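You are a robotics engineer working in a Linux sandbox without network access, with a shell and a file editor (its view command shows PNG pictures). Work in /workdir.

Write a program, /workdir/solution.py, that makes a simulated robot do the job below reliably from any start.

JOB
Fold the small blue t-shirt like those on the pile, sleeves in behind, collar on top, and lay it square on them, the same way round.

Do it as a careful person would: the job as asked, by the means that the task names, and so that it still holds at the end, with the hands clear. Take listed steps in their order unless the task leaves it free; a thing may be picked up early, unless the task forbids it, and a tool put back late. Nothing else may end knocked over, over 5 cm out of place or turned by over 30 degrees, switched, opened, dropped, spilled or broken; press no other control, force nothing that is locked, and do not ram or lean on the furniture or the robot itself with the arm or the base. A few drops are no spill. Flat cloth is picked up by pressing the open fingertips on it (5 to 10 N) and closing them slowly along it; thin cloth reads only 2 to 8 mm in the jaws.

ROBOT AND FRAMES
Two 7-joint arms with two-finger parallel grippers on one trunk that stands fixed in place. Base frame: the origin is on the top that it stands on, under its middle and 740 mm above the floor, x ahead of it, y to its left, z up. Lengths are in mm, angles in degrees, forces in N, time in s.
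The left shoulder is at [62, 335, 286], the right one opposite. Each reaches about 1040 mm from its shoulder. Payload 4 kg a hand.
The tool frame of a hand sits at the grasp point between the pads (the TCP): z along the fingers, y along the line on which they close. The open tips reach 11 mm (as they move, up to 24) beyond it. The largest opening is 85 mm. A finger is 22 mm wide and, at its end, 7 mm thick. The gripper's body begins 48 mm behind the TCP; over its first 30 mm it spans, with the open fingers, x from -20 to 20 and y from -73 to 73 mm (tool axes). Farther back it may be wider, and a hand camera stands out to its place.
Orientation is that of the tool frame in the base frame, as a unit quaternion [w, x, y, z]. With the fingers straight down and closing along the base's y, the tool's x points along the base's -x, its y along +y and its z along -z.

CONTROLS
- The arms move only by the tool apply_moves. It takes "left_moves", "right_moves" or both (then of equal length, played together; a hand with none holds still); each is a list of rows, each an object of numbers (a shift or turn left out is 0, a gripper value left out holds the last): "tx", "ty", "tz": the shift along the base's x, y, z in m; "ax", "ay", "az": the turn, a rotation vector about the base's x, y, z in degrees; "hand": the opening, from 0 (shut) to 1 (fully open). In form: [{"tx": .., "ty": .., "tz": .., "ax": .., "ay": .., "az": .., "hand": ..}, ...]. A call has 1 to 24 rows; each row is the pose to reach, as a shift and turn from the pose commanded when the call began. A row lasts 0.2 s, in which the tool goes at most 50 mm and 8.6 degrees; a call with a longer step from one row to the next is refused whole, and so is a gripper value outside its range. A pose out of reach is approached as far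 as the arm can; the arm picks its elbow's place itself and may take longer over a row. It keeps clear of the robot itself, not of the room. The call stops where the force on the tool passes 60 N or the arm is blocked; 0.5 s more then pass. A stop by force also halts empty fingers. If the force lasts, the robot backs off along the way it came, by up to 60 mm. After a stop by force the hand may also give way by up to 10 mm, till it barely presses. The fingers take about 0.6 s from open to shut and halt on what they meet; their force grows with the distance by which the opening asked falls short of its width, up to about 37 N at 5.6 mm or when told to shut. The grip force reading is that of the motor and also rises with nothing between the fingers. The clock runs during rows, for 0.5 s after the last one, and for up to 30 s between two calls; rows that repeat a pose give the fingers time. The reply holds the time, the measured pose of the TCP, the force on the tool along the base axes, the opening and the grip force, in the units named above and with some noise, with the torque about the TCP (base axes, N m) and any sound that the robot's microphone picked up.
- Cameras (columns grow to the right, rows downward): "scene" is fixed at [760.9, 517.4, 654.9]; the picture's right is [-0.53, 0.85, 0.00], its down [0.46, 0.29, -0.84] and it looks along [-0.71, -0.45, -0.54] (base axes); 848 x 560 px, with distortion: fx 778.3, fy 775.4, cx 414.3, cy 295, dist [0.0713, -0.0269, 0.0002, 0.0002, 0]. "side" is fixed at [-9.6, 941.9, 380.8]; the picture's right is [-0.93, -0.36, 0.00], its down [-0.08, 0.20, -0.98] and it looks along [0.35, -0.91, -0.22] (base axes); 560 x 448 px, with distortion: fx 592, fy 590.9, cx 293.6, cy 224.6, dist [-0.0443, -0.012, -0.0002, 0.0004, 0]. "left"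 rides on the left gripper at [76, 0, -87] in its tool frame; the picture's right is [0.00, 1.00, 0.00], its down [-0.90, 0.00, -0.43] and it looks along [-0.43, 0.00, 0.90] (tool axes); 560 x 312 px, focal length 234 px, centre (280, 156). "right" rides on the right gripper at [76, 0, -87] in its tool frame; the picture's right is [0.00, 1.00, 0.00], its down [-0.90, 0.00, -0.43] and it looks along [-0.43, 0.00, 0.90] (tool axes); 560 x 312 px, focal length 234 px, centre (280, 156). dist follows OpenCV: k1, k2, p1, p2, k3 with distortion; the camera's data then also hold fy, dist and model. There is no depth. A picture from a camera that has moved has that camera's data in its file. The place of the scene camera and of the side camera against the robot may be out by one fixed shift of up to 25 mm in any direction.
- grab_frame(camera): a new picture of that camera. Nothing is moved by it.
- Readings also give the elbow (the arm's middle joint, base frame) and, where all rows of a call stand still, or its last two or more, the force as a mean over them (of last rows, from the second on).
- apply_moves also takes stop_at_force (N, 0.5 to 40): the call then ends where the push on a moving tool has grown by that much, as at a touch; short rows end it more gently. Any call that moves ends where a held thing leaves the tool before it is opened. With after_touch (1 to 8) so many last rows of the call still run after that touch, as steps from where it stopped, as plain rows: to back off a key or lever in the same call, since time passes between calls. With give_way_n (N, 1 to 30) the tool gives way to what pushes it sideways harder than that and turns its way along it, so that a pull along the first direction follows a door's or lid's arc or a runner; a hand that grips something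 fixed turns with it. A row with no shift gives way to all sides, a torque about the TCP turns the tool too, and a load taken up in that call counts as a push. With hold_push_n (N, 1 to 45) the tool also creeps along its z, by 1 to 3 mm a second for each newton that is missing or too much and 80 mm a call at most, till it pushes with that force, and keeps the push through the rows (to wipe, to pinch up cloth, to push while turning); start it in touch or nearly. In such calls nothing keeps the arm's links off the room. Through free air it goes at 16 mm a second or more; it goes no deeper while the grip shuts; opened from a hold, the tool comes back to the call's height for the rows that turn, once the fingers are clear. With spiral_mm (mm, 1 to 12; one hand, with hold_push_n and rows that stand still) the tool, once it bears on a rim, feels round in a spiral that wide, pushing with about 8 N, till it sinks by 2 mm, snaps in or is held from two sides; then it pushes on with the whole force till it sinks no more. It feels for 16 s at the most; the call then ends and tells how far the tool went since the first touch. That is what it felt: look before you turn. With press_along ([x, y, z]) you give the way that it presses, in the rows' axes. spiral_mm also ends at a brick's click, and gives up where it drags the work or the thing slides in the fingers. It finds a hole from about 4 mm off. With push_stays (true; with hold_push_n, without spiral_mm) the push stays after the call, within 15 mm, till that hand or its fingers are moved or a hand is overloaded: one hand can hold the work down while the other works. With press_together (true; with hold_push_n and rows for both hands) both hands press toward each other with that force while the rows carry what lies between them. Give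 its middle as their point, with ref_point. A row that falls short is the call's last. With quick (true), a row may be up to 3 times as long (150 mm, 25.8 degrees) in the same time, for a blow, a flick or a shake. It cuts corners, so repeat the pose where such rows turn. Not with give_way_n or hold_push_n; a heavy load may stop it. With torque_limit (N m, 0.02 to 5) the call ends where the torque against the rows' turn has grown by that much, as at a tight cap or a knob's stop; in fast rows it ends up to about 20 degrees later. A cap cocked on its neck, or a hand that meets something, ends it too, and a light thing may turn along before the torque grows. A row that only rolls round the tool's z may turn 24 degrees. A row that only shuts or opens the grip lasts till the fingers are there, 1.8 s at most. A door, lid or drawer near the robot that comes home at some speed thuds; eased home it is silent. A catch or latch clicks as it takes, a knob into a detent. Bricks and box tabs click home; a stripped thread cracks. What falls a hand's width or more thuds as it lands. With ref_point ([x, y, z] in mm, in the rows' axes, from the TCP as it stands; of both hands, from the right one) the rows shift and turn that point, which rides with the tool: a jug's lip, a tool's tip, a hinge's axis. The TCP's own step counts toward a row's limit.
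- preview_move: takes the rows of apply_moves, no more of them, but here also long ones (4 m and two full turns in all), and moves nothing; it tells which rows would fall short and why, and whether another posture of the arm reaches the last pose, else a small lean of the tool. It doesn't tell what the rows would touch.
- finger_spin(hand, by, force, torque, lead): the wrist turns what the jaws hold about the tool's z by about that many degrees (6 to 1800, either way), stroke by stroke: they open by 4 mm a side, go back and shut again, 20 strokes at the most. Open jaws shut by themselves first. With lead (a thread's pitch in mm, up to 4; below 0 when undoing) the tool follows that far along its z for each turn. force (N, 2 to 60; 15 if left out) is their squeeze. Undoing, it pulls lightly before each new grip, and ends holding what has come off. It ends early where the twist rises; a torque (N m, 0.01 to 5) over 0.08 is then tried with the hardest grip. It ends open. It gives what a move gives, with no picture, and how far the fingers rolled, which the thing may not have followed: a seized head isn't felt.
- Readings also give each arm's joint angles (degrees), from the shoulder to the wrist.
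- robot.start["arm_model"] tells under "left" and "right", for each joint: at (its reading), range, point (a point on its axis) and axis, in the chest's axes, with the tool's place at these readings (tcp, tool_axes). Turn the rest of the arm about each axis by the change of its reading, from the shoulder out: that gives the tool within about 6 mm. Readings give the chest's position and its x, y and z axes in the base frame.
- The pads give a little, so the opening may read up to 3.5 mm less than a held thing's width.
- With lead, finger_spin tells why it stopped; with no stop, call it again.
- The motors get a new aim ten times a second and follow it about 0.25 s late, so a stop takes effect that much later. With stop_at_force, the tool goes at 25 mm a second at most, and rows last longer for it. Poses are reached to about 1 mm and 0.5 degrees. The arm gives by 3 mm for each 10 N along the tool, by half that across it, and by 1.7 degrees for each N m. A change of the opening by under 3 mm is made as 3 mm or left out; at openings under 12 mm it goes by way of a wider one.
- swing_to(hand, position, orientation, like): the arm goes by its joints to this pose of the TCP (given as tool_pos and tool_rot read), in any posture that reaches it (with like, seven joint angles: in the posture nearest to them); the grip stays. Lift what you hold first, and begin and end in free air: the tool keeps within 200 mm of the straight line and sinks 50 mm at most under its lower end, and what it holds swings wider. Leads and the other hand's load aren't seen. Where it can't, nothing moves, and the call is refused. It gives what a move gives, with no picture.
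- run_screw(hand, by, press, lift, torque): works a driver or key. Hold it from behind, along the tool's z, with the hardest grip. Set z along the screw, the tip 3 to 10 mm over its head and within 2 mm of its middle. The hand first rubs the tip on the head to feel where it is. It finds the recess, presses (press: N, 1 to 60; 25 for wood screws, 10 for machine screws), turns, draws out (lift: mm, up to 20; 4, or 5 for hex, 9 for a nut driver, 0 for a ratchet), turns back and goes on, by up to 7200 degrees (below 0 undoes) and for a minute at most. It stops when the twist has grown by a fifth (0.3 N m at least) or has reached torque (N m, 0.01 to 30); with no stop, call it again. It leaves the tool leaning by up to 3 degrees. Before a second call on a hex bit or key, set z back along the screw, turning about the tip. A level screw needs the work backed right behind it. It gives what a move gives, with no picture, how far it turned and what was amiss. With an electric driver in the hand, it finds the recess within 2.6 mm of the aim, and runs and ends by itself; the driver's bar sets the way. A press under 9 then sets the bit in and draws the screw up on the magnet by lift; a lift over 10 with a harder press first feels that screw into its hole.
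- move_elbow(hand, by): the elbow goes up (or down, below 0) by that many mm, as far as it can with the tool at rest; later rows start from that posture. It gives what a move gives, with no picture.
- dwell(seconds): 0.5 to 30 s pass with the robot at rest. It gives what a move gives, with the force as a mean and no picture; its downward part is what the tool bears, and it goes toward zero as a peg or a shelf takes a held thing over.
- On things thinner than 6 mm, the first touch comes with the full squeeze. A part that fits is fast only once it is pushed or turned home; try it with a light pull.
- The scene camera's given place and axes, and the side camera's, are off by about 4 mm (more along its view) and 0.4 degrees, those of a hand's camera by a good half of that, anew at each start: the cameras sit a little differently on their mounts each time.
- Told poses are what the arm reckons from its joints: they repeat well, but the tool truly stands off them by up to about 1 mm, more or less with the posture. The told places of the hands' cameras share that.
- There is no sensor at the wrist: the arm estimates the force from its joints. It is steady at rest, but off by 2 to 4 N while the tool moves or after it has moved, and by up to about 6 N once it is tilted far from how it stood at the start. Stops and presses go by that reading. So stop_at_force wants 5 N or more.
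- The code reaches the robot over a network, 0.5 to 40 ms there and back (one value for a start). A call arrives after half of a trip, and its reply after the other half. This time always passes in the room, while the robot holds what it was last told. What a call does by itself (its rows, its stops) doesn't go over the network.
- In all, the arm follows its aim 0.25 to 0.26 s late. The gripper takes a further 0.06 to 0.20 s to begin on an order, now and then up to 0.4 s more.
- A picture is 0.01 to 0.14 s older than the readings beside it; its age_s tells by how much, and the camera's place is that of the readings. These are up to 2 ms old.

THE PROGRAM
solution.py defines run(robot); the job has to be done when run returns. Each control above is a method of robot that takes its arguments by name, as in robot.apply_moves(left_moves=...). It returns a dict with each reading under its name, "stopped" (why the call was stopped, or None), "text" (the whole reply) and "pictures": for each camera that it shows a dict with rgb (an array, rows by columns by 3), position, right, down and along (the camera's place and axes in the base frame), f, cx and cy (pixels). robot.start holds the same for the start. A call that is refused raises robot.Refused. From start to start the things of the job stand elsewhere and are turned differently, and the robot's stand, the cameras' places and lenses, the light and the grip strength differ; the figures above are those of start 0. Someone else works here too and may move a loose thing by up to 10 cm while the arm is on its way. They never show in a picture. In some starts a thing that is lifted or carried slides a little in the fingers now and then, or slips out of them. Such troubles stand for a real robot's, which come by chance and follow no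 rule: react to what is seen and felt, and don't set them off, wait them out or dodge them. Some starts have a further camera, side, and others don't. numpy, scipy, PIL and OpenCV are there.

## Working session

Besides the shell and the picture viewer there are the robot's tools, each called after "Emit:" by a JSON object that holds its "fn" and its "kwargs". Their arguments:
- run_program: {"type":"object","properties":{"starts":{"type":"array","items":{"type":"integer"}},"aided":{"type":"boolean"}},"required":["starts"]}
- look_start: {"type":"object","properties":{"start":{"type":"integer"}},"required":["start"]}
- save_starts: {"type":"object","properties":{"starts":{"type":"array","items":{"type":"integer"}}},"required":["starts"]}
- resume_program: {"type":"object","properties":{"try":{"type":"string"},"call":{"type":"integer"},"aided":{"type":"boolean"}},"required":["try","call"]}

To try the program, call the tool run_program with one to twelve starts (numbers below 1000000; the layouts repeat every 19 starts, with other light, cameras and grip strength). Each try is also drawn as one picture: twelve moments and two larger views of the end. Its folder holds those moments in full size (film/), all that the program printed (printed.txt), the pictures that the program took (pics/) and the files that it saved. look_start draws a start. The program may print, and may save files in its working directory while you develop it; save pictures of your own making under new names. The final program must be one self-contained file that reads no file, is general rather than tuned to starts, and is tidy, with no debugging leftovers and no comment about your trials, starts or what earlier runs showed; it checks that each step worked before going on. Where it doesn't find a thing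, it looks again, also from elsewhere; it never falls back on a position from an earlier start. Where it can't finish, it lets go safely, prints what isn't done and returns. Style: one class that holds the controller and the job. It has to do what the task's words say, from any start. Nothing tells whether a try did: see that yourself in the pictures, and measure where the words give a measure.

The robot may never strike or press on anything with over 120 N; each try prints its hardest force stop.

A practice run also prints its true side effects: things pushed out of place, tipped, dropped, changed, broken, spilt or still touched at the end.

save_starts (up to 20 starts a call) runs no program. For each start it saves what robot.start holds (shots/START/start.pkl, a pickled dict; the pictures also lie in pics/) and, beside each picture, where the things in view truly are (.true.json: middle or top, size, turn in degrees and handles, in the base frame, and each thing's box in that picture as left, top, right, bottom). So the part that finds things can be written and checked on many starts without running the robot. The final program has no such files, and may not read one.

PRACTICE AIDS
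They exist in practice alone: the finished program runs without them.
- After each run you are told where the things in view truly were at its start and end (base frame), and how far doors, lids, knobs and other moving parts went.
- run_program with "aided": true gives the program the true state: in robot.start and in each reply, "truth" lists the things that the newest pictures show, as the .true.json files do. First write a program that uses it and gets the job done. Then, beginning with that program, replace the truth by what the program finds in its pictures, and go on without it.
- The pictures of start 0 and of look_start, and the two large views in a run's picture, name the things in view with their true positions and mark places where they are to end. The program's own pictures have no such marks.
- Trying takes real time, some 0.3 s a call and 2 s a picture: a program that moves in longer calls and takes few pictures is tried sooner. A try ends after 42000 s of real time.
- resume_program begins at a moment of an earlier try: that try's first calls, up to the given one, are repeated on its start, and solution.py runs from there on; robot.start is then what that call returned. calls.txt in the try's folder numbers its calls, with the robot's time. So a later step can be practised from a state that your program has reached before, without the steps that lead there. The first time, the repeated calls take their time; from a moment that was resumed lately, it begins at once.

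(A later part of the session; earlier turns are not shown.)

View /workdir/pics/m.png

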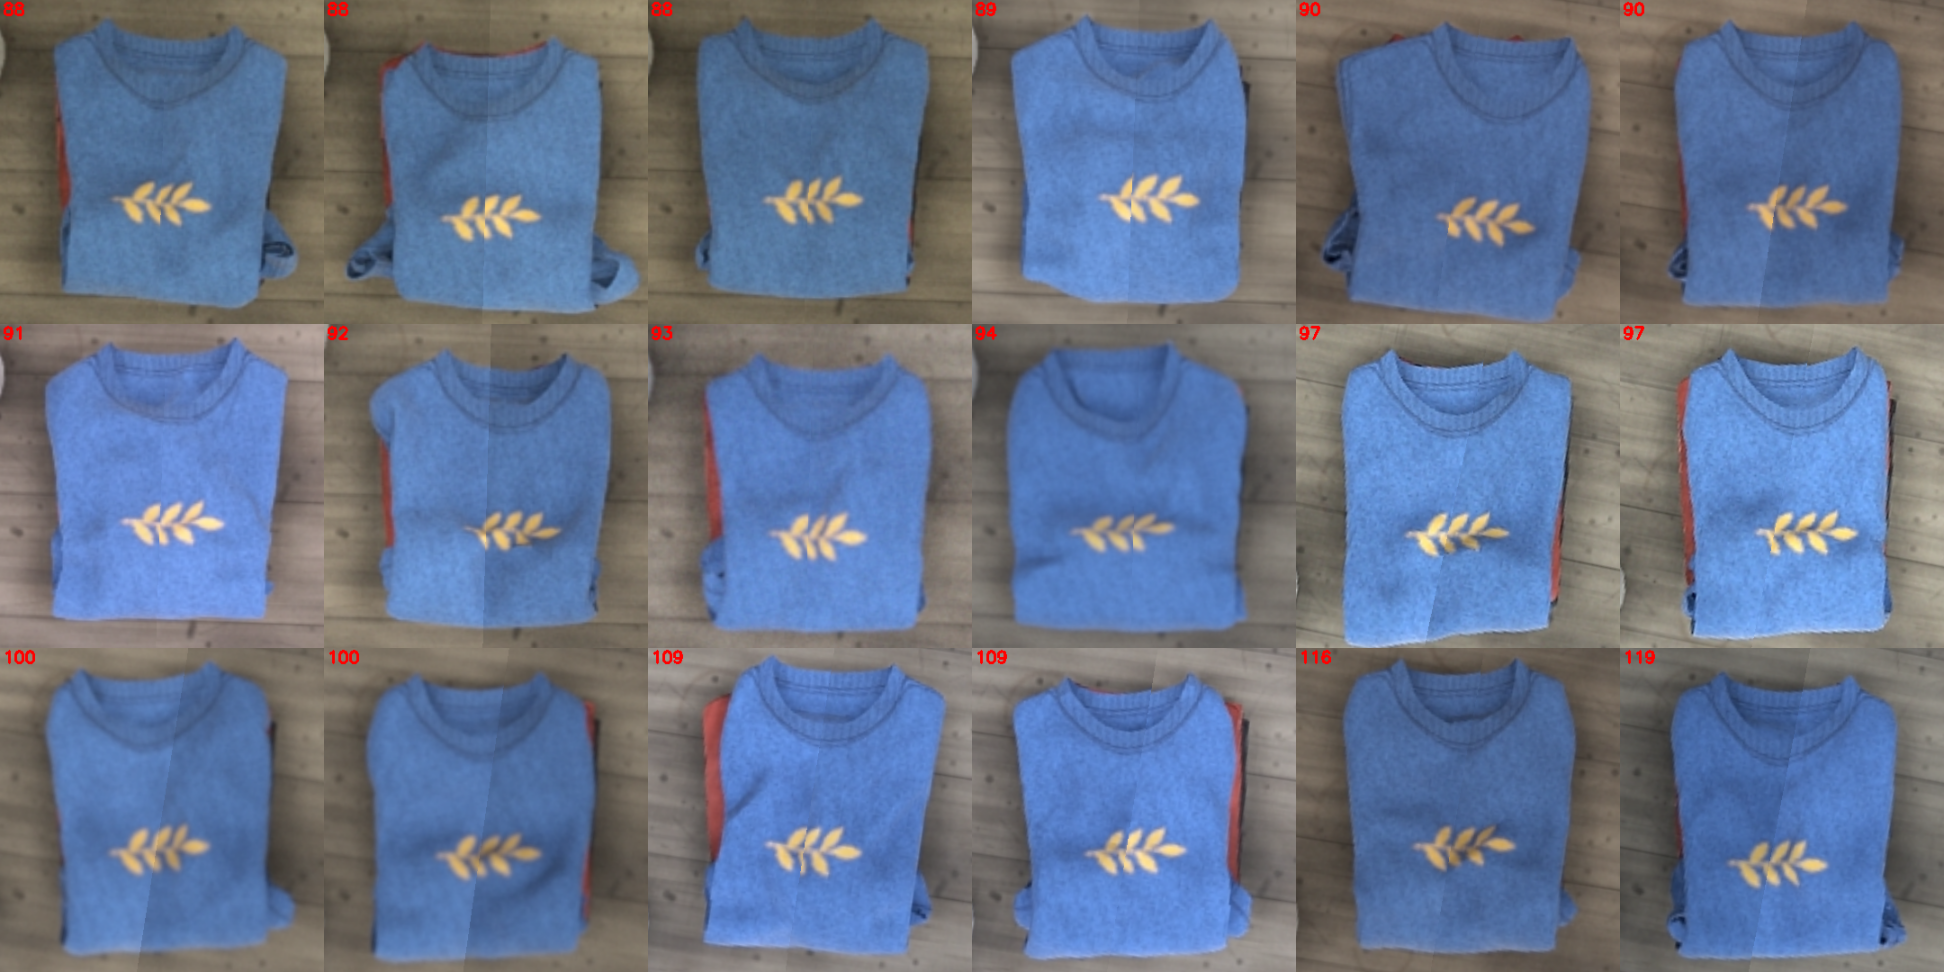

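```bash
cd /workdir/runs; cat > /workdir/dev/show.py <<'EOF'
"""show.py run start:look,look ..."""
import sys,glob,cv2,numpy as np
ims=[]
for a in sys.argv[2:]:
    s,ns=a.split(':')
    for n in ns.split(','):
        im=cv2.imread(f'/workdir/runs/{sys.argv[1]}_start{s}/look{int(n):02d}.jpg')[70:390,130:870]; im=cv2.resize(im,None,fx=.66,fy=.66,interpolation=cv2.INTER_AREA); cv2.putText(im,f'{s}:{n}',(3,16),0,.6,(0,0,255),2); ims.append(im)
ims+=[ims[0]*0]*(-len(ims)%4); cv2.imwrite('/workdir/pics/m.png',np.vstack([np.hstack(ims[i:i+4]) for i in range(0,len(ims),4)]))
EOF
python3 /workdir/dev/show.py 035 97:6,7 109:10,11,20,21 119:23,24 97:38,39,40,41; awk '/^LOOK 38 /{p=1} /^LOOK 39 /{p=0} p' 035_start97/log.txt | awk '/carry/{q=1} q' | grep -v "truth\|gaps" | cut -c1-200 | sed -n '8,40p'; for a in 97:6 109:10 109:20; do s=${a%:*}; n=${a#*:}; awk -v n=$n '$1=="LOOK"{p=($2==n||$2==n+1)} p' 035_start$s/log.txt | grep "lying\|carry\|, 0\] err\|OP\|!" | cut -c1-130; done
```

```text
  [1201.0] rows 2 real 6672 
      l [216, -39, 124, 14, 6, 1, 66] err [0, 0, -1, 0] F [0, 0, 2] w 66.0 q [80, 24, 11, 110, 2, 46, -86] el [94, 163, 671]
      r [297, -214, 186, 10, -4, -6, 66] err [0, 1, 0, 0] F [-1, -1, -1] w 66.0 q [-89, -28, -92, 118, -23, 67, 18] el [44, -130, 656]
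  [1207.8] rows 2 real 6677 
      l [211, -67, 112, 15, 6, 2, 56] err [0, 9, 3, 0] F [-1, 0, 1] w 55.9 q [29, 62, -88, 106, 66, 86, -147] el [387, 163, 491]
      r [344, -41, 114, 15, -14, -9, 56] err [-1, 0, 0, 0] F [0, 2, 0] w 55.9 q [-122, -39, -152, 90, -18, 73, -9] el [189, -94, 610]
     ! left hand out of reach, approached as far as the arm can: row 2 (row 2: the arm would meet the other arm; short by 9.0 mm and 0.0 degrees)
  [1208.7] rows elbow real 6678 
      l [212, -58, 115, 15, 6, 2, 56] err [0, 0, 0, 0] F [0, -1, 1] w 56.4 q [29, 59, -85, 106, 64, 83, -146] el [379, 166, 506]
      r [344, -41, 114, 15, -14, -9, 56] err [-1, 0, 0, 0] F [0, 2, 0] w 55.9 q [-122, -39, -152, 90, -18, 73, -9] el [189, -94, 610]
  [1209.5] rows elbow real 6678 
      l [212, -58, 115, 15, 6, 2, 56] err [0, 0, 0, 0] F [-1, -1, 1] w 56.4 q [29, 59, -85, 106, 65, 83, -146] el [379, 166, 506]
      r [344, -41, 114, 15, -14, -9, 56] err [-1, 0, 0, 0] F [0, 2, 0] w 55.9 q [-122, -39, -152, 90, -18, 73, -9] el [189, -94, 610]
   swing refused 0 [211, -67, 142, 15, 6, 2, 56] "])
Refused: it found no way there; nothing moved
  [1217.6] rows swing real 6684 
      l [212, -58, 115, 15, 6, 2, 56] err [0, 0, 0, 0] F [0, -1, 1] w 56.4 q [29, 59, -85, 106, 65, 83, -146] el [379, 166, 506]
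      r [344, -41, 144, 15, -14, -9, 56] err [0, 0, 0, 0] F [-2, 1, 0] w 55.9 q [44, 34, 3, 89, -5, 74, -25] el [232, -169, 634]
  [1218.3] rows 1 real 6684 
      l [211, -67, 112, 15, 6, 2, 56] err [0, 1, 0, 0] F [-1, 0, 1] w 55.9 q [30, 60, -84, 104, 65, 83, -145] el [378, 159, 503]
      r [344, -41, 114, 15, -14, -9, 56] err [-1, -1, 0, 0] F [-1, 2, 0] w 55.9 q [44, 36, 3, 91, -5, 70, -25] el [242, -158, 624]
   hover wrong 0
   hover wrong 1
  [1221.6] rows 5 real 6748 
      l [204, -40, 1, 15, 6, 2, 0] err [1, -3, 6, 0] F [-1, -1, 14] w 9.9 q [31, 68, -75, 115, 78, 73, -157] el [396, 138, 451]
      r [336, -14, 3, 15, -14, -4, 0] err [0, 1, 3, 0] F [-1, 1, 9] w 11.3 q [48, 46, 8, 97, -16, 52, -15] el [267, -107, 577]
  [1222.3] rows 1 real 6767 
      l [202, -48, 15, 11, 5, 1, 0] err [2, 1, 0, 1] F [2, 2, 1] w 9.9 q [31, 68, -76, 113, 76, 74, -151] el [398, 141, 452]
      r [347, -20, 16, 11, -12, -3, 0] err [-3, -1, -2, 0] F [-6, 0, 0] w 11.3 q [49, 44, 10, 99, -16, 50, -18] el [255, -112, 588]
  [1231.0] rows 24 real 6966 
      l [283, -406, 275, -78, 1, -23, 0] err [2, -1, -2, 0] F [-1, -6, -1] w 9.2 q [58, 60, -63, 30, 51, 80, -7] el [259, 28, 501]
      r [312, -552, 271, -78, -3, 3, 0] err [-1, 0, 0, 0] F [-1, 6, 0] w 10.8 q [6, 11, 57, 101, -9, 77, -24] el [147, -329, 698]
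  [1232.9] rows 12 real 7007 
  lying [295, -188, 102] wrong 0.75 1.21 motif [11, -6] [0, 1, -1, -1, 0, -1, -1, -4, -3, -3, -7, -2, -4, -1, 1, 5, 8, -5, -1, -10
  carry [[358.0, -158.0], [271.0, 232.0]] plans [(0.5, [1, 0]), (0.5, [1, 0]), (1.3, [1, 0]), (1.3, [1, 0])] took 0.23
      l [254, 231, 1, -74, -2, 6, 0] err [1, 0, 2, 0] F [2, 1, 7] w 2.8 q [33, 31, -1, 144, 28, 10, 13] el [244, 218, 647]
      r [342, -161, 0, -78, 0, 0, 0] err [0, 1, 2, 0] F [-1, 0, 5] w 2.3 q [36, 34, 7, 129, -14, 18, -95] el [253, -196, 635]
      l [250, 232, 16, -78, -1, 10, 0] err [0, 0, 0, 0] F [0, 0, -2] w 2.8 q [36, 29, -2, 142, 28, 18, 13] el [226, 214, 655]
      r [339, -166, 14, -78, 0, 0, 0] err [0, 0, 0, 0] F [0, 1, -1] w 2.3 q [36, 32, 8, 129, -14, 20, -94] el [242, -204, 644]
      l [297, 242, 8, -78, -2, 3, 0] err [0, 0, 0, 0] F [0, 0, 0] w 2.8 q [16, 31, -9, 139, 26, 15, 29] el [266, 275, 649]
      r [385, -156, 8, -78, 0, 0, 0] err [0, 1, 0, 0] F [-1, -1, 0] w 2.3 q [35, 35, 10, 121, -15, 25, -91] el [263, -193, 628]
OP fold 0 True
  lying [328, -185, 104] wrong 1.1 1.25 motif [17, -3] [-12, -7, -5, -5, -2, 2, 0, 0, 3, 1, -2, -4, -6, -6, -9, -12, -13, -5, 1, 1
  lying [342, -181, 102] wrong 5.83 6.32 motif [-7, -4] [-1, 0, -2, -1, 1, 1, -1, -6, -37, -68, -88, -88, -92, -96, -100, -102, -1
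  lying [274, -217, 98] wrong 0.48 0.59 motif [14, 2] [0, 0, 0, 0, 1, 1, -1, -1, -1, -2, 2, 1, 1, 1, 1, 2, 4, 1, 1, -5, -6, -1, -4
  carry [[339.0, -197.0], [278.0, 211.0]] plans [(0.4, [1, 0]), (0.4, [1, 0]), (0.7, [1, 0]), (0.7, [1, 0])] took 0.24
      l [262, 211, 1, -82, -1, 6, 0] err [0, 0, 2, 0] F [1, 1, 7] w 2.9 q [37, 31, 1, 142, 18, 12, 29] el [237, 204, 646]
      r [323, -199, 0, -82, 0, 0, 0] err [-1, 0, 3, 0] F [0, 2, 5] w 2.9 q [28, 32, 3, 135, -9, 13, -99] el [259, -229, 643]
      l [258, 212, 15, -82, -1, 5, 0] err [-1, 0, 0, 0] F [0, -1, 1] w 2.9 q [36, 28, 0, 143, 18, 13, 29] el [224, 219, 657]
      r [320, -203, 14, -82, 0, 0, 0] err [-2, 0, 0, 0] F [-1, 2, -1] w 2.9 q [28, 30, 4, 136, -8, 15, -99] el [246, -236, 651]
      l [323, 221, 8, -82, 0, 2, 0] err [-1, 0, 0, 0] F [-1, 1, 3] w 2.9 q [22, 31, -4, 136, 16, 15, 42] el [263, 255, 647]
      r [385, -194, 8, -82, 0, 0, 0] err [-1, 0, 1, 0] F [-3, 0, 2] w 2.9 q [27, 34, 6, 125, -10, 22, -94] el [273, -229, 634]
OP fold 0 True
  lying [318, -212, 97] wrong 0.98 1.09 motif [999, 999] [-11, -2, -2, -2, 0, 0, 1, -2, 3, 1, -1, -3, -5, -5, -2, -2, -2, 0, -1, 3
  lying [332, -211, 97] wrong 5.68 5.98 motif [999, 999] [-3, 1, 0, 0, -1, 1, 1, -6, -33, -64, -87, -88, -91, -94, -97, -99, -96, 
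  lying [225, -177, 85] wrong 0.42 0.64 motif [12, 3] [-2, 2, 1, 1, 0, 0, -2, -3, -2, -5, -6, 0, 2, 2, 1, 2, 1, 5, 3, 0, -2, -3, -
  carry [[293.0, -171.0], [326.0, 237.0]] plans [(0.1, [1, 0]), (0.1, [1, 0]), (0.1, [1, 0]), (0.1, [1, 0])] took 0.23
      l [310, 238, 0, -95, 0, 0, 0] err [1, 0, 2, 0] F [1, -2, 9] w 2.9 q [16, 31, -6, 140, 21, 9, 54] el [272, 276, 645]
      r [277, -169, 0, 85, 0, 0, 0] err [1, 0, 3, 0] F [-1, 0, 8] w 2.4 q [34, 31, -2, 139, 7, 9, 42] el [243, -212, 646]
      l [307, 243, 14, -95, 0, 0, 0] err [0, 1, 0, 0] F [0, 0, 1] w 2.9 q [14, 29, -8, 140, 20, 12, 55] el [258, 288, 655]
      r [273, -173, 14, 85, 0, 0, 0] err [0, -1, 0, 0] F [-2, 2, 0] w 2.4 q [33, 29, -3, 140, 7, 12, 42] el [232, -223, 655]
      l [385, 236, 8, -95, 0, 2, 0] err [0, 1, 0, 0] F [0, -2, 2] w 2.9 q [10, 34, -10, 126, 21, 22, 56] el [293, 294, 634]
      r [351, -180, 8, 85, 0, 0, 0] err [0, -1, 0, 0] F [-2, 2, 1] w 2.4 q [24, 33, -3, 129, 6, 18, 52] el [271, -240, 639]
OP fold 0 True
  lying [292, -186, 86] wrong 0.67 0.86 motif [28, 4] [-10, -2, 1, -1, 0, 0, 0, -2, 0, -1, -2, -2, -2, -1, 0, 0, -1, -1, -1, 0, 3,
  lying [302, -187, 86] wrong 5.36 5.48 motif [15, 4] [-5, -1, 0, 0, 0, 0, -1, -4, -31, -62, -85, -87, -88, -88, -89, -90, -89, -3
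```

View /workdir/pics/m.png

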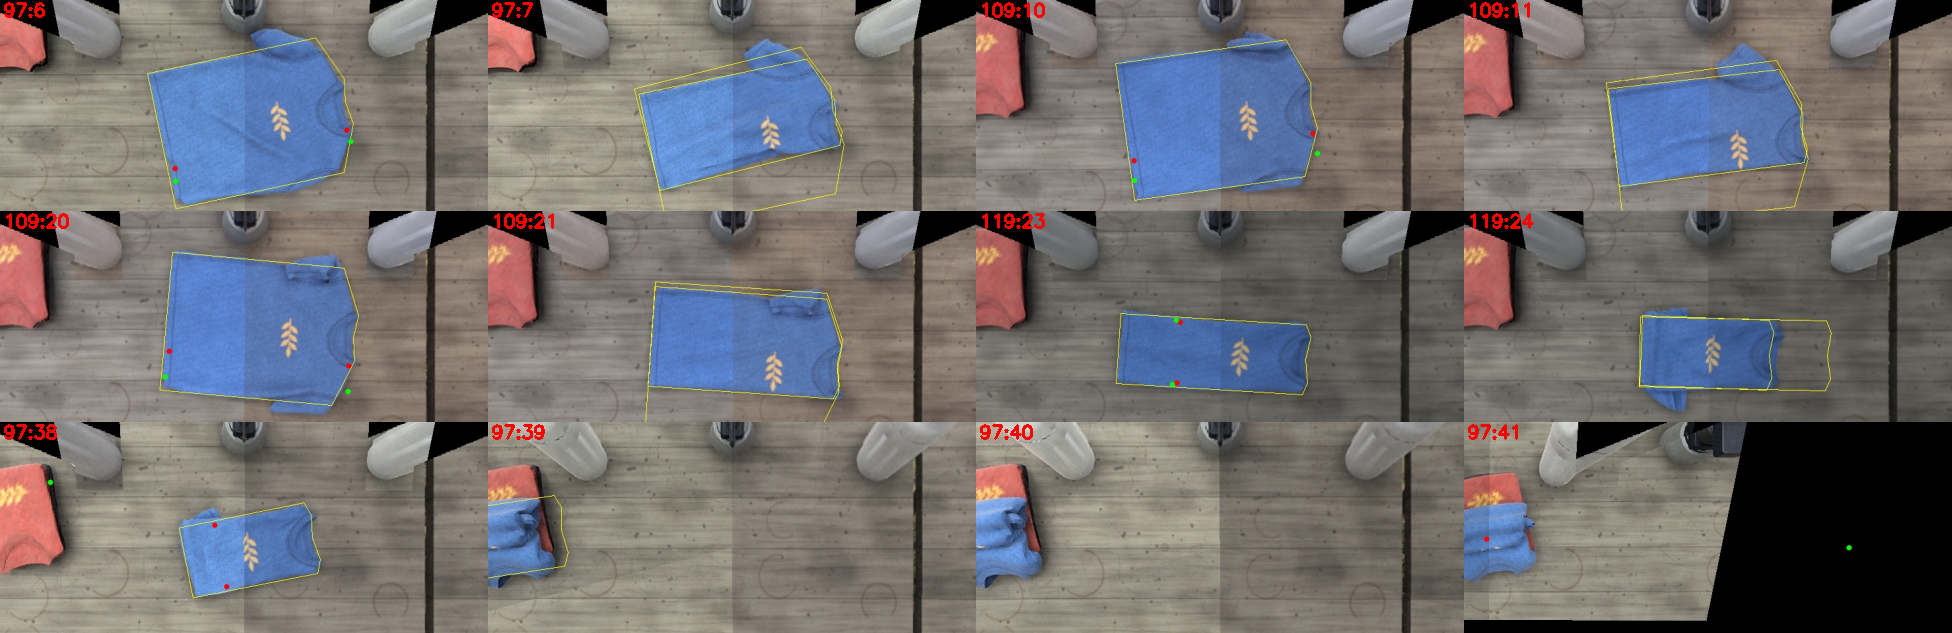

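```bash
cd /workdir/dev; wc -l src/*; cat src/1_head.py src/2_arms.py
```

```text
   92 src/1_head.py
  253 src/2_arms.py
  163 src/3_see.py
  150 src/4_carry.py
  193 src/5_spread.py
   66 src/6_fold.py
  167 src/7_pile.py
   45 src/9_job.py
 1129 total
"""Folds the blue t-shirt and lays it on the pile of folded ones.

The shirt is lifted and laid out till it lies flat and face up. Its sides, with their sleeves, and its
hem are tucked in behind, and the last fold is made as it is carried to the pile. Every step is planned
from new pictures of the hand cameras and checked in the next ones; a poor fold is begun anew.

Lengths are in mm, angles in degrees. A hand's pose is a vector of seven numbers: the place of its
shut fingertips (x, y, z), the heading on which its camera stands out, the lean of its fingers
toward x and y, and its opening. A pair holds the poses of the left and the right hand.
"""
import contextlib
import itertools
import builtins, time, traceback  # dev

import cv2
import numpy as np
from scipy import ndimage
from scipy.optimize import least_squares
from scipy.spatial.distance import cdist
from scipy.spatial.transform import Rotation

# The robot.
HANDS = ('left', 'right')
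SIDES = (1, -1)
SHOULDERS = np.array([[60., 330, 286], [60, -330, 286]])
UPPER_ARM, FOREARM, WRIST_TO_TIP, TCP_TO_TIP = 421, 314, 334, 24
HAND_BALLS = np.array([  # x, y, z from the fingertips, radius, growth of y with the opening
    [0, 6, -20, 13, .5], [0, -6, -20, 13, -.5], [0, 25, -79, 24, .25], [0, -25, -79, 24, -.25],
    [0, 0, -134, 44, 0], [-38, 0, -129, 26, 0], [76, 0, -111, 24, 0], [48, 0, -170, 36, 0],
    [0, 0, -195, 42, 0], [0, 0, -260, 45, 0], [0, 0, -334, 55, 0]])
RADII = np.r_[HAND_BALLS[:, 3], 48, 48, 48, 60, 52, 52, 52, 52]
MAST = (([0, 0, 0], [0, 0, 40], 52), ([-75, 0, 80], [45, 0, 80], 40), ([0, 0, 100], [-190, 0, 800], 22))
VIEW = np.array([[225., 130, 310, 0, 16, 0, 85], [225, -130, 310, 0, 16, 0, 85]])
PARK = np.array([[300., 430, 330, 0, 5, 0, 85], [300, -430, 330, 0, 5, 0, 85]])
ELBOW_LIMIT, FRONT_LIMIT = -185, 510  # the least x of an elbow, and the greatest of any part of an arm
MOST_CARRIES = 60
UNUSABLE = 60  # the cost from which a pose is not used

# The map of the table, and the part of it that the hands work on.
MAP_ORIGIN, MAP_SHAPE, MAP_STEP = np.array([-240., -800]), (380, 800), 2.
NEAR_X, FAR_X = -80, 388
COLLAR_X, FOLD_X = 10, 72  # the least x of the pile's two ends at which both hands can work there

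# The shirt: across from its middle, and along from its hem.
HALF_WIDTH, LENGTH, ARMPIT, MOTIF = 157, 437, 240, 279
BODY = np.array([[-157., 0], [157, 0], [157, 391], [52, 434], [0, 426], [-52, 434], [-157, 391]])
PRINT_DEPTH = 9  # how far the motif of a folded shirt lies under its highest place


def log(*a):  # dev
    with open('log.txt', 'a') as f: builtins.print(*[np.round(x).astype(int).tolist() if isinstance(x, np.ndarray) else round(float(x), 2) if isinstance(x, (float, np.floating)) else x for x in a], file=f)  # dev
def unit(angle):
    return np.stack([np.cos(np.radians(angle)), np.sin(np.radians(angle))], -1)


def heading(vector):
    return np.degrees(np.arctan2(vector[..., 1], vector[..., 0]))


def wrap(angle):
    return (angle + 180) % 360 - 180


def norm(vector):
    return np.linalg.norm(vector, axis=-1)


def placed(points, frame):
    """Points given across and along a frame (x, y, heading), on the table."""
    return frame[:2] + np.asarray(points) @ unit(frame[2] - np.array([90, 0]))


def within(places, frame):
    """Places on the table, across and along a frame."""
    return (places - frame[:2]) @ unit(frame[2] - np.array([90, 0])).T


class ShirtFolder:
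    def __init__(self, robot):
        self.robot = robot
        self.reading = robot.start
        self.pair = np.array([self.measured(k) for k in (0, 1)])
        self.grid = np.stack(np.indices(MAP_SHAPE), -1) * MAP_STEP + MAP_ORIGIN
        self.pictures = []
        self.casts = np.ones((2, 3), np.float32)
        self.cloth = self.depth = self.motif = None
        self.pile = self.pile_home = self.pile_height = self.width = self.length = None
        self.released = None
        self.carries = self.misses = 0
        self.chance = np.random.default_rng(0)
        self.t0 = time.time(); self.shots = 0; self.marks = []  # dev

    # ------------------------------------------------------------------ the arms' geometry

    @staticmethod
    def rotation(pose):
        lean = np.stack([pose[..., 5], -pose[..., 4], 0 * pose[..., 4]], -1)
        down = 180 * np.concatenate([unit(pose[..., 3] / 2), 0 * pose[..., :1]], -1)
        return Rotation.from_rotvec(lean, degrees=True) * Rotation.from_rotvec(down, degrees=True)

    def tool_point(self, pose):
        return pose[:3] - self.rotation(pose).apply([0, 0, TCP_TO_TIP])

    def read(self, k, name):
        return np.array(self.reading[f'{HANDS[k]}_{name}'], float)

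    def measured(self, k):
        axes = Rotation.from_quat(np.roll(self.read(k, 'tool_rot'), -1)).as_matrix()
        tip = self.read(k, 'tool_pos') + TCP_TO_TIP * axes[:, 2]
        lean = np.degrees(np.arccos(np.clip(-axes[2, 2], -1, 1))) * unit(heading(axes[:, 2]))
        camera = heading(Rotation.from_rotvec([-lean[1], lean[0], 0], degrees=True).apply(axes[:, 0]))
        rough = heading(tip - SHOULDERS[k]) - SIDES[k] * self.read(k, 'joint angles')[6]
        return np.r_[tip, rough + wrap(camera - rough), lean, self.read(k, 'width')]

    def arm(self, k, poses):
        """For each pose, with the elbow up: the balls that cover the arm, and how far its joints are overstrained."""
        axes = self.rotation(poses).as_matrix()
        fingers = axes[:, :, 2]
        wrist = poses[:, :3] - WRIST_TO_TIP * fingers
        span = wrist - SHOULDERS[k]
        radius, reach, out = norm(span[:, :2]), norm(span), unit(heading(span))
        rise = np.arctan2(span[:, 2], radius) + np.arccos(
            np.clip((reach ** 2 + UPPER_ARM ** 2 - FOREARM ** 2) / (2 * reach * UPPER_ARM), -1, 1))
        elbow = SHOULDERS[k] + UPPER_ARM * np.c_[out * np.cos(rise)[:, None], np.sin(rise)]
        fore = (wrist - elbow) / norm(wrist - elbow)[:, None]
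        in_tool = np.einsum('ni,nij->nj', fore, axes)
        bend = np.degrees(np.arccos(np.clip(in_tool[:, 2], -1, 1)))
        flex = np.degrees(np.arcsin(np.clip((np.cross(fore, fingers)[:, :2] * unit(heading(span) + 90)).sum(1), -1, 1)))
        rough = poses[:, 3] - heading(span)
        roll = rough + wrap(heading(in_tool) - rough)
        strain = np.maximum(0, [254 - reach, reach - 712, 70 - radius, 4 * (bend - 110), 4 * (10 - flex),
                                4 * (abs(roll) - 160), 4 * (abs(heading(span)) - 150)]).sum(0)
        local = HAND_BALLS[:, :3] + poses[:, 6, None, None] * np.outer(HAND_BALLS[:, 4], [0, 1, 0])
        links = [wrist + (elbow - wrist) * t for t in (.25, .5, .75, 1)]
        links += [elbow + (SHOULDERS[k] - elbow) * t for t in (.2, .4, .6, .8)]
        hand = poses[:, None, :3] + np.einsum('nij,nmj->nmi', axes, local)
        return np.concatenate([hand, np.stack(links, 1)], 1), strain

    @staticmethod
    def room(k, balls):
        """The least distance of an arm from the mast, the arms' feet, the table and the wall."""
        def gaps(start, end, radius):
            start, way = np.array(start, float), np.subtract(end, start)
            along = np.clip((balls - start) @ way / (way @ way), 0, 1)
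            return norm(balls - start - along[..., None] * way) - radius - RADII

        found = [gaps(*part).min(1) for part in MAST]
        for j, top in enumerate(SHOULDERS):
            count = len(HAND_BALLS) if j == k else len(RADII)
            found.append(gaps(top * [1, 1, 0], top, 50)[:, :count].min(1))
            found.append(gaps(top - [0, 0, 10], top, 72)[:, :count].min(1))
        found.append((balls[:, 4:, 2] - RADII[4:]).min(1))
        found.append((FRONT_LIMIT - balls[..., 0] - RADII).min(1))
        found.append((balls[..., 0] - RADII + 280).min(1))
        return np.min(found, 0)

    @staticmethod
    def crowding(gap):
        return (np.maximum(0, 22 - gap) / 7) ** 2 + 10 * np.maximum(0, 5 - gap)

    def choose(self, options):
        """Picks the cheapest pair from each hand's (poses, costs). Returns its cost and the pair."""
        kept = []
        for k, (poses, costs) in enumerate(options):
            balls, strain = self.arm(k, poses)
            costs = costs + 6 * strain + self.crowding(self.room(k, balls))
            order = np.argsort(costs)
            order = np.r_[order[:20], order[20:120:4]]
            kept.append((poses[order], costs[order], balls[order]))
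        for count in (1, None):
            (left, left_costs, left_balls), (right, right_costs, right_balls) = ([a[:count] for a in b] for b in kept)
            gap = cdist(left_balls.reshape(-1, 3), right_balls.reshape(-1, 3)).reshape(len(left), -1, len(right), len(RADII))
            between = self.crowding(((gap - RADII).min(3) - RADII[:, None]).min(1))
            if not between.any():
                break
        crossed = abs(wrap(heading(left[0] - right[0]) - 90)) > 115
        total = left_costs[:, None] + right_costs + between + UNUSABLE * crossed
        i, j = np.unravel_index(np.argmin(total), total.shape)
        return total[i, j], np.array([left[i], right[j]])

    def leaned(self, pair):
        """The pair with the fingers leaned as little away from the wish as reach and room allow, and its cost."""
        changes = np.array(list(itertools.product(range(-45, 46, 5), repeat=2)), float)
        costs = (norm(changes) / 20) ** 2
        return self.choose([(pose + np.pad(changes, ((0, 0), (4, 1))), costs) for pose in pair])

    def way(self, start, goal):
        """Pairs that lead through free air from start to goal, with each hand round the other hand and its arm's foot."""
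        change = goal - start
        count = int(max(norm(change[:, :3]).max() / 110, abs(change[:, 3]).max() / 44)) + 1
        apart = min(norm(pair[0, :2] - pair[1, :2]) for pair in (start, goal))
        path = []
        for step in range(1, count):
            pair = start + change * step / count
            between = pair[0, :2] - pair[1, :2]
            pair[:, :2] += np.outer(SIDES, between) * max(0, min(apart, 300) / norm(between) - 1) / 2
            beside = np.maximum(0, 170 ** 2 - (pair[:, 1] - SHOULDERS[::-1, 1]) ** 2)
            pair[:, 0] = np.where(beside > 0, np.maximum(pair[:, 0], SHOULDERS[:, 0] + np.sqrt(beside)), pair[:, 0])
            path.append(self.leaned(pair)[1])
        return path + [goal]

    # ------------------------------------------------------------------ moving

    def encode(self, path):
        """The rows of a path, for the hands that move in it."""
        moves = {}
        for k, start in enumerate(self.pair):
            if all(np.allclose(pair[k], start) for pair in path):
                continue
            rows, opening = [], start[6]
            for pair in path:
                shift = (self.tool_point(pair[k]) - self.tool_point(start)) / 1000
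                turn = (self.rotation(pair[k]) * self.rotation(start).inv()).as_rotvec(degrees=True)
                rows.append(dict(zip(('tx', 'ty', 'tz', 'ax', 'ay', 'az'), np.r_[shift, turn].tolist())))
                if pair[k, 6] != opening:
                    opening = pair[k, 6]
                    rows[-1]['hand'] = float(np.clip(opening / 85, 0, 1))
            moves[HANDS[k] + '_moves'] = rows
        return moves

    def in_rows(self, path, stride):
        rows, at = [], self.pair
        for goal in path:
            change = goal - at
            count = int(max(norm(change[:, :3]).max() / stride, norm(change[:, 3:6]).max() / 22)) + 1
            rows += [np.c_[(at + change * step / count)[:, :6], goal[:, 6]] for step in range(1, count + 1)]
            at = goal
        return rows

    def clear(self, path):
        """Tells whether the arms keep clear of each other and of the room along a path."""
        rows = np.array(self.in_rows(path, 25))
        left, right = (self.arm(k, rows[:, k])[0] for k in (0, 1))
        between = norm(left[:, :, None] - right[:, None]) - RADII - RADII[:, None]
        log('   gaps', between.min(), self.room(0, left).min(), self.room(1, right).min())  # dev
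        return min(between.min(), self.room(0, left).min(), self.room(1, right).min()) > 0

    def reachable(self, path):
        """Tells whether the arms' joints can follow a path."""
        picked = [path[i] for i in np.unique(np.linspace(0, len(path) - 1, 24).round().astype(int))]
        try:
            text = self.robot.preview_move(**self.encode(picked))['text']
        except self.robot.Refused:
            log('   preview refused', traceback.format_exc()[-200:])  # dev
            return False
        if 'short' in text: log('   preview', len(picked), text[:260])  # dev
        return 'short' not in text

    def bearing(self, k, poses):
        """The heading of the wrist from the shoulder."""
        return heading(poses[..., :3] - self.rotation(poses).apply([0, 0, WRIST_TO_TIP]) - SHOULDERS[k])

    def astray(self, k):
        """How far an elbow has wandered from its highest place, along x, y and z."""
        return self.read(k, 'elbow') - self.arm(k, self.pair[[k]])[0][0, len(HAND_BALLS) + 3]

    def raise_elbow(self, k):
        """Brings up an elbow that has wandered back or down."""
        ahead, _, up = self.astray(k)
        if ahead < -50 and self.read(k, 'elbow')[0] < ELBOW_LIMIT + 110 or up < -100:
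            with contextlib.suppress(self.robot.Refused):
                self.reading = self.robot.move_elbow(hand=HANDS[k], by=150)
                self.report('elbow')  # dev

    def safe_rows(self, rows):
        """How many of the rows can be played before an elbow could have wandered too far back."""
        counts = []
        for k, poses in enumerate(np.swapaxes([self.pair] + rows, 0, 1)):
            drift = np.cumsum(3 * abs(wrap(np.diff(self.bearing(k, poses)))) + norm(np.diff(poses[:, 3:6], axis=0)) / 2)
            if drift[-1] > max(self.read(k, 'elbow')[0] - ELBOW_LIMIT, 30) and poses[0, 2] > 30:
                self.raise_elbow(k)
            counts.append(np.sum(drift < max(self.read(k, 'elbow')[0] - ELBOW_LIMIT, 90)))
        return max(1, min(counts))

    def go(self, path, stride=100.):
        """Plays a path at stride mm a row. Tells whether the hands got to its end."""
        rows = self.in_rows(path, stride)
        while rows:
            count = self.safe_rows(rows[:24])
            part, rows = rows[:count], rows[count:]
            moves = self.encode(part)
            if not moves:
                continue
            steps = np.diff([self.pair] + part, axis=0)
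            quick = norm(steps[..., :3]).max() > 45 or norm(steps[..., 3:6]).max() > 7.5
            self.reading = self.robot.apply_moves(**moves, **({'quick': True} if quick else {}))
            self.pair = part[-1].copy()
            self.report(len(part))  # dev
            arrived = not self.reading['stopped']
            for k in (0, 1):
                pose = self.measured(k)
                off = norm(pose[:3] - self.pair[k, :3]) > 14 or norm(pose[3:6] - self.pair[k, 3:6]) > 6
                if off or self.reading['stopped'] or f'{HANDS[k]} hand out of reach' in self.reading['text']:
                    self.pair[k, :6] = pose[:6]
                    self.pair[k, 6] = pose[6] if self.reading['stopped'] or pose[6] > 12 else 0
                arrived = arrived and not off
            if not arrived:
                return False
        return True

    def report(self, n):  # dev
        r = self.reading; log(f"  [{r['clock']:.1f}] rows {n} real {time.time() - self.t0:.0f}", r['stopped'] or '')  # dev
        for k in (0, 1): log('     ', HANDS[k][0], self.pair[k], 'err', (self.measured(k) - self.pair[k])[:4], 'F', self.read(k, 'wrist_force'), 'w', r[HANDS[k] + '_width'], 'q', self.read(k, 'joint angles'), 'el', self.read(k, 'elbow'))  # dev
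        for l in r['text'].split('\n'):  # dev
            if l and not l.startswith(('left_', 'right_', 'chest', 'clock', 'stopped', 'hardest', 'stops so')) and 'joints allow' not in l and n != 'elbow': log('     !', l[:250])  # dev
    def swing(self, k, pose):
        """Takes an arm to a pose by its joints, into the posture with the elbow up. Tells whether there was a way."""
        out = self.bearing(k, pose)
        like = np.array([-SIDES[k] * out, -10, 0, 110, 0, 65, -SIDES[k] * (pose[3] - out)])
        for _ in range(2):
            self.raise_elbow(k)
        try:
            self.reading = self.robot.swing_to(hand=HANDS[k], position=self.tool_point(pose).tolist(), like=like.tolist(),
                                               orientation=np.roll(self.rotation(pose).as_quat(), 1).tolist())
        except self.robot.Refused:
            log('   swing refused', k, pose, traceback.format_exc()[-50:].strip())  # dev
            return False
        self.pair[k] = self.measured(k)
        self.report('swing')  # dev
        return True

    def better_swung(self, k, pose):
        """Tells whether the way to a pose turns an arm far round its shoulder, with room for the arc."""
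        ends = np.array([self.pair[k], pose])
        arc, spans = np.linspace(*ends, 12), ends[:, :2] - SHOULDERS[k, :2]
        arc[:, :2] = SHOULDERS[k, :2] + np.linspace(*norm(spans), 12)[:, None] * unit(np.linspace(*heading(spans), 12))
        twist = self.read(k, 'joint angles')[2] + SIDES[k] * np.diff(self.bearing(k, ends))[0] / 2
        return abs(twist) > 30 and (self.arm(k, arc)[0][..., 0] + RADII).max() < FRONT_LIMIT - 40

    def travel(self, goal):
        """Takes the empty hands to a pair in free air, and untwists an arm whose elbow has wandered."""
        near = self.way(self.pair, goal)[-2:][0] if norm(goal[0, :3] - goal[1, :3]) < 240 else goal
        for k in (0, 1, 0):
            if norm(self.pair[k, :3] - near[k, :3]) > 50 and self.better_swung(k, near[k]):
                self.swing(k, near[k])
        if not self.go(self.way(self.pair, goal)):
            for k in np.argsort(-self.pair[:, 1] * SIDES):
                self.swing(k, PARK[k])
            self.go(self.way(self.pair, goal))
        for k in (0, 1):
            if abs(self.read(k, 'joint angles')[2]) > 45 or norm(self.astray(k)) > 170:
                self.swing(k, goal[k] + [0, 0, 30, 0, 0, 0, 0])
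        if not self.go([goal]):
            raise RuntimeError('the arms do not get where they should')
```

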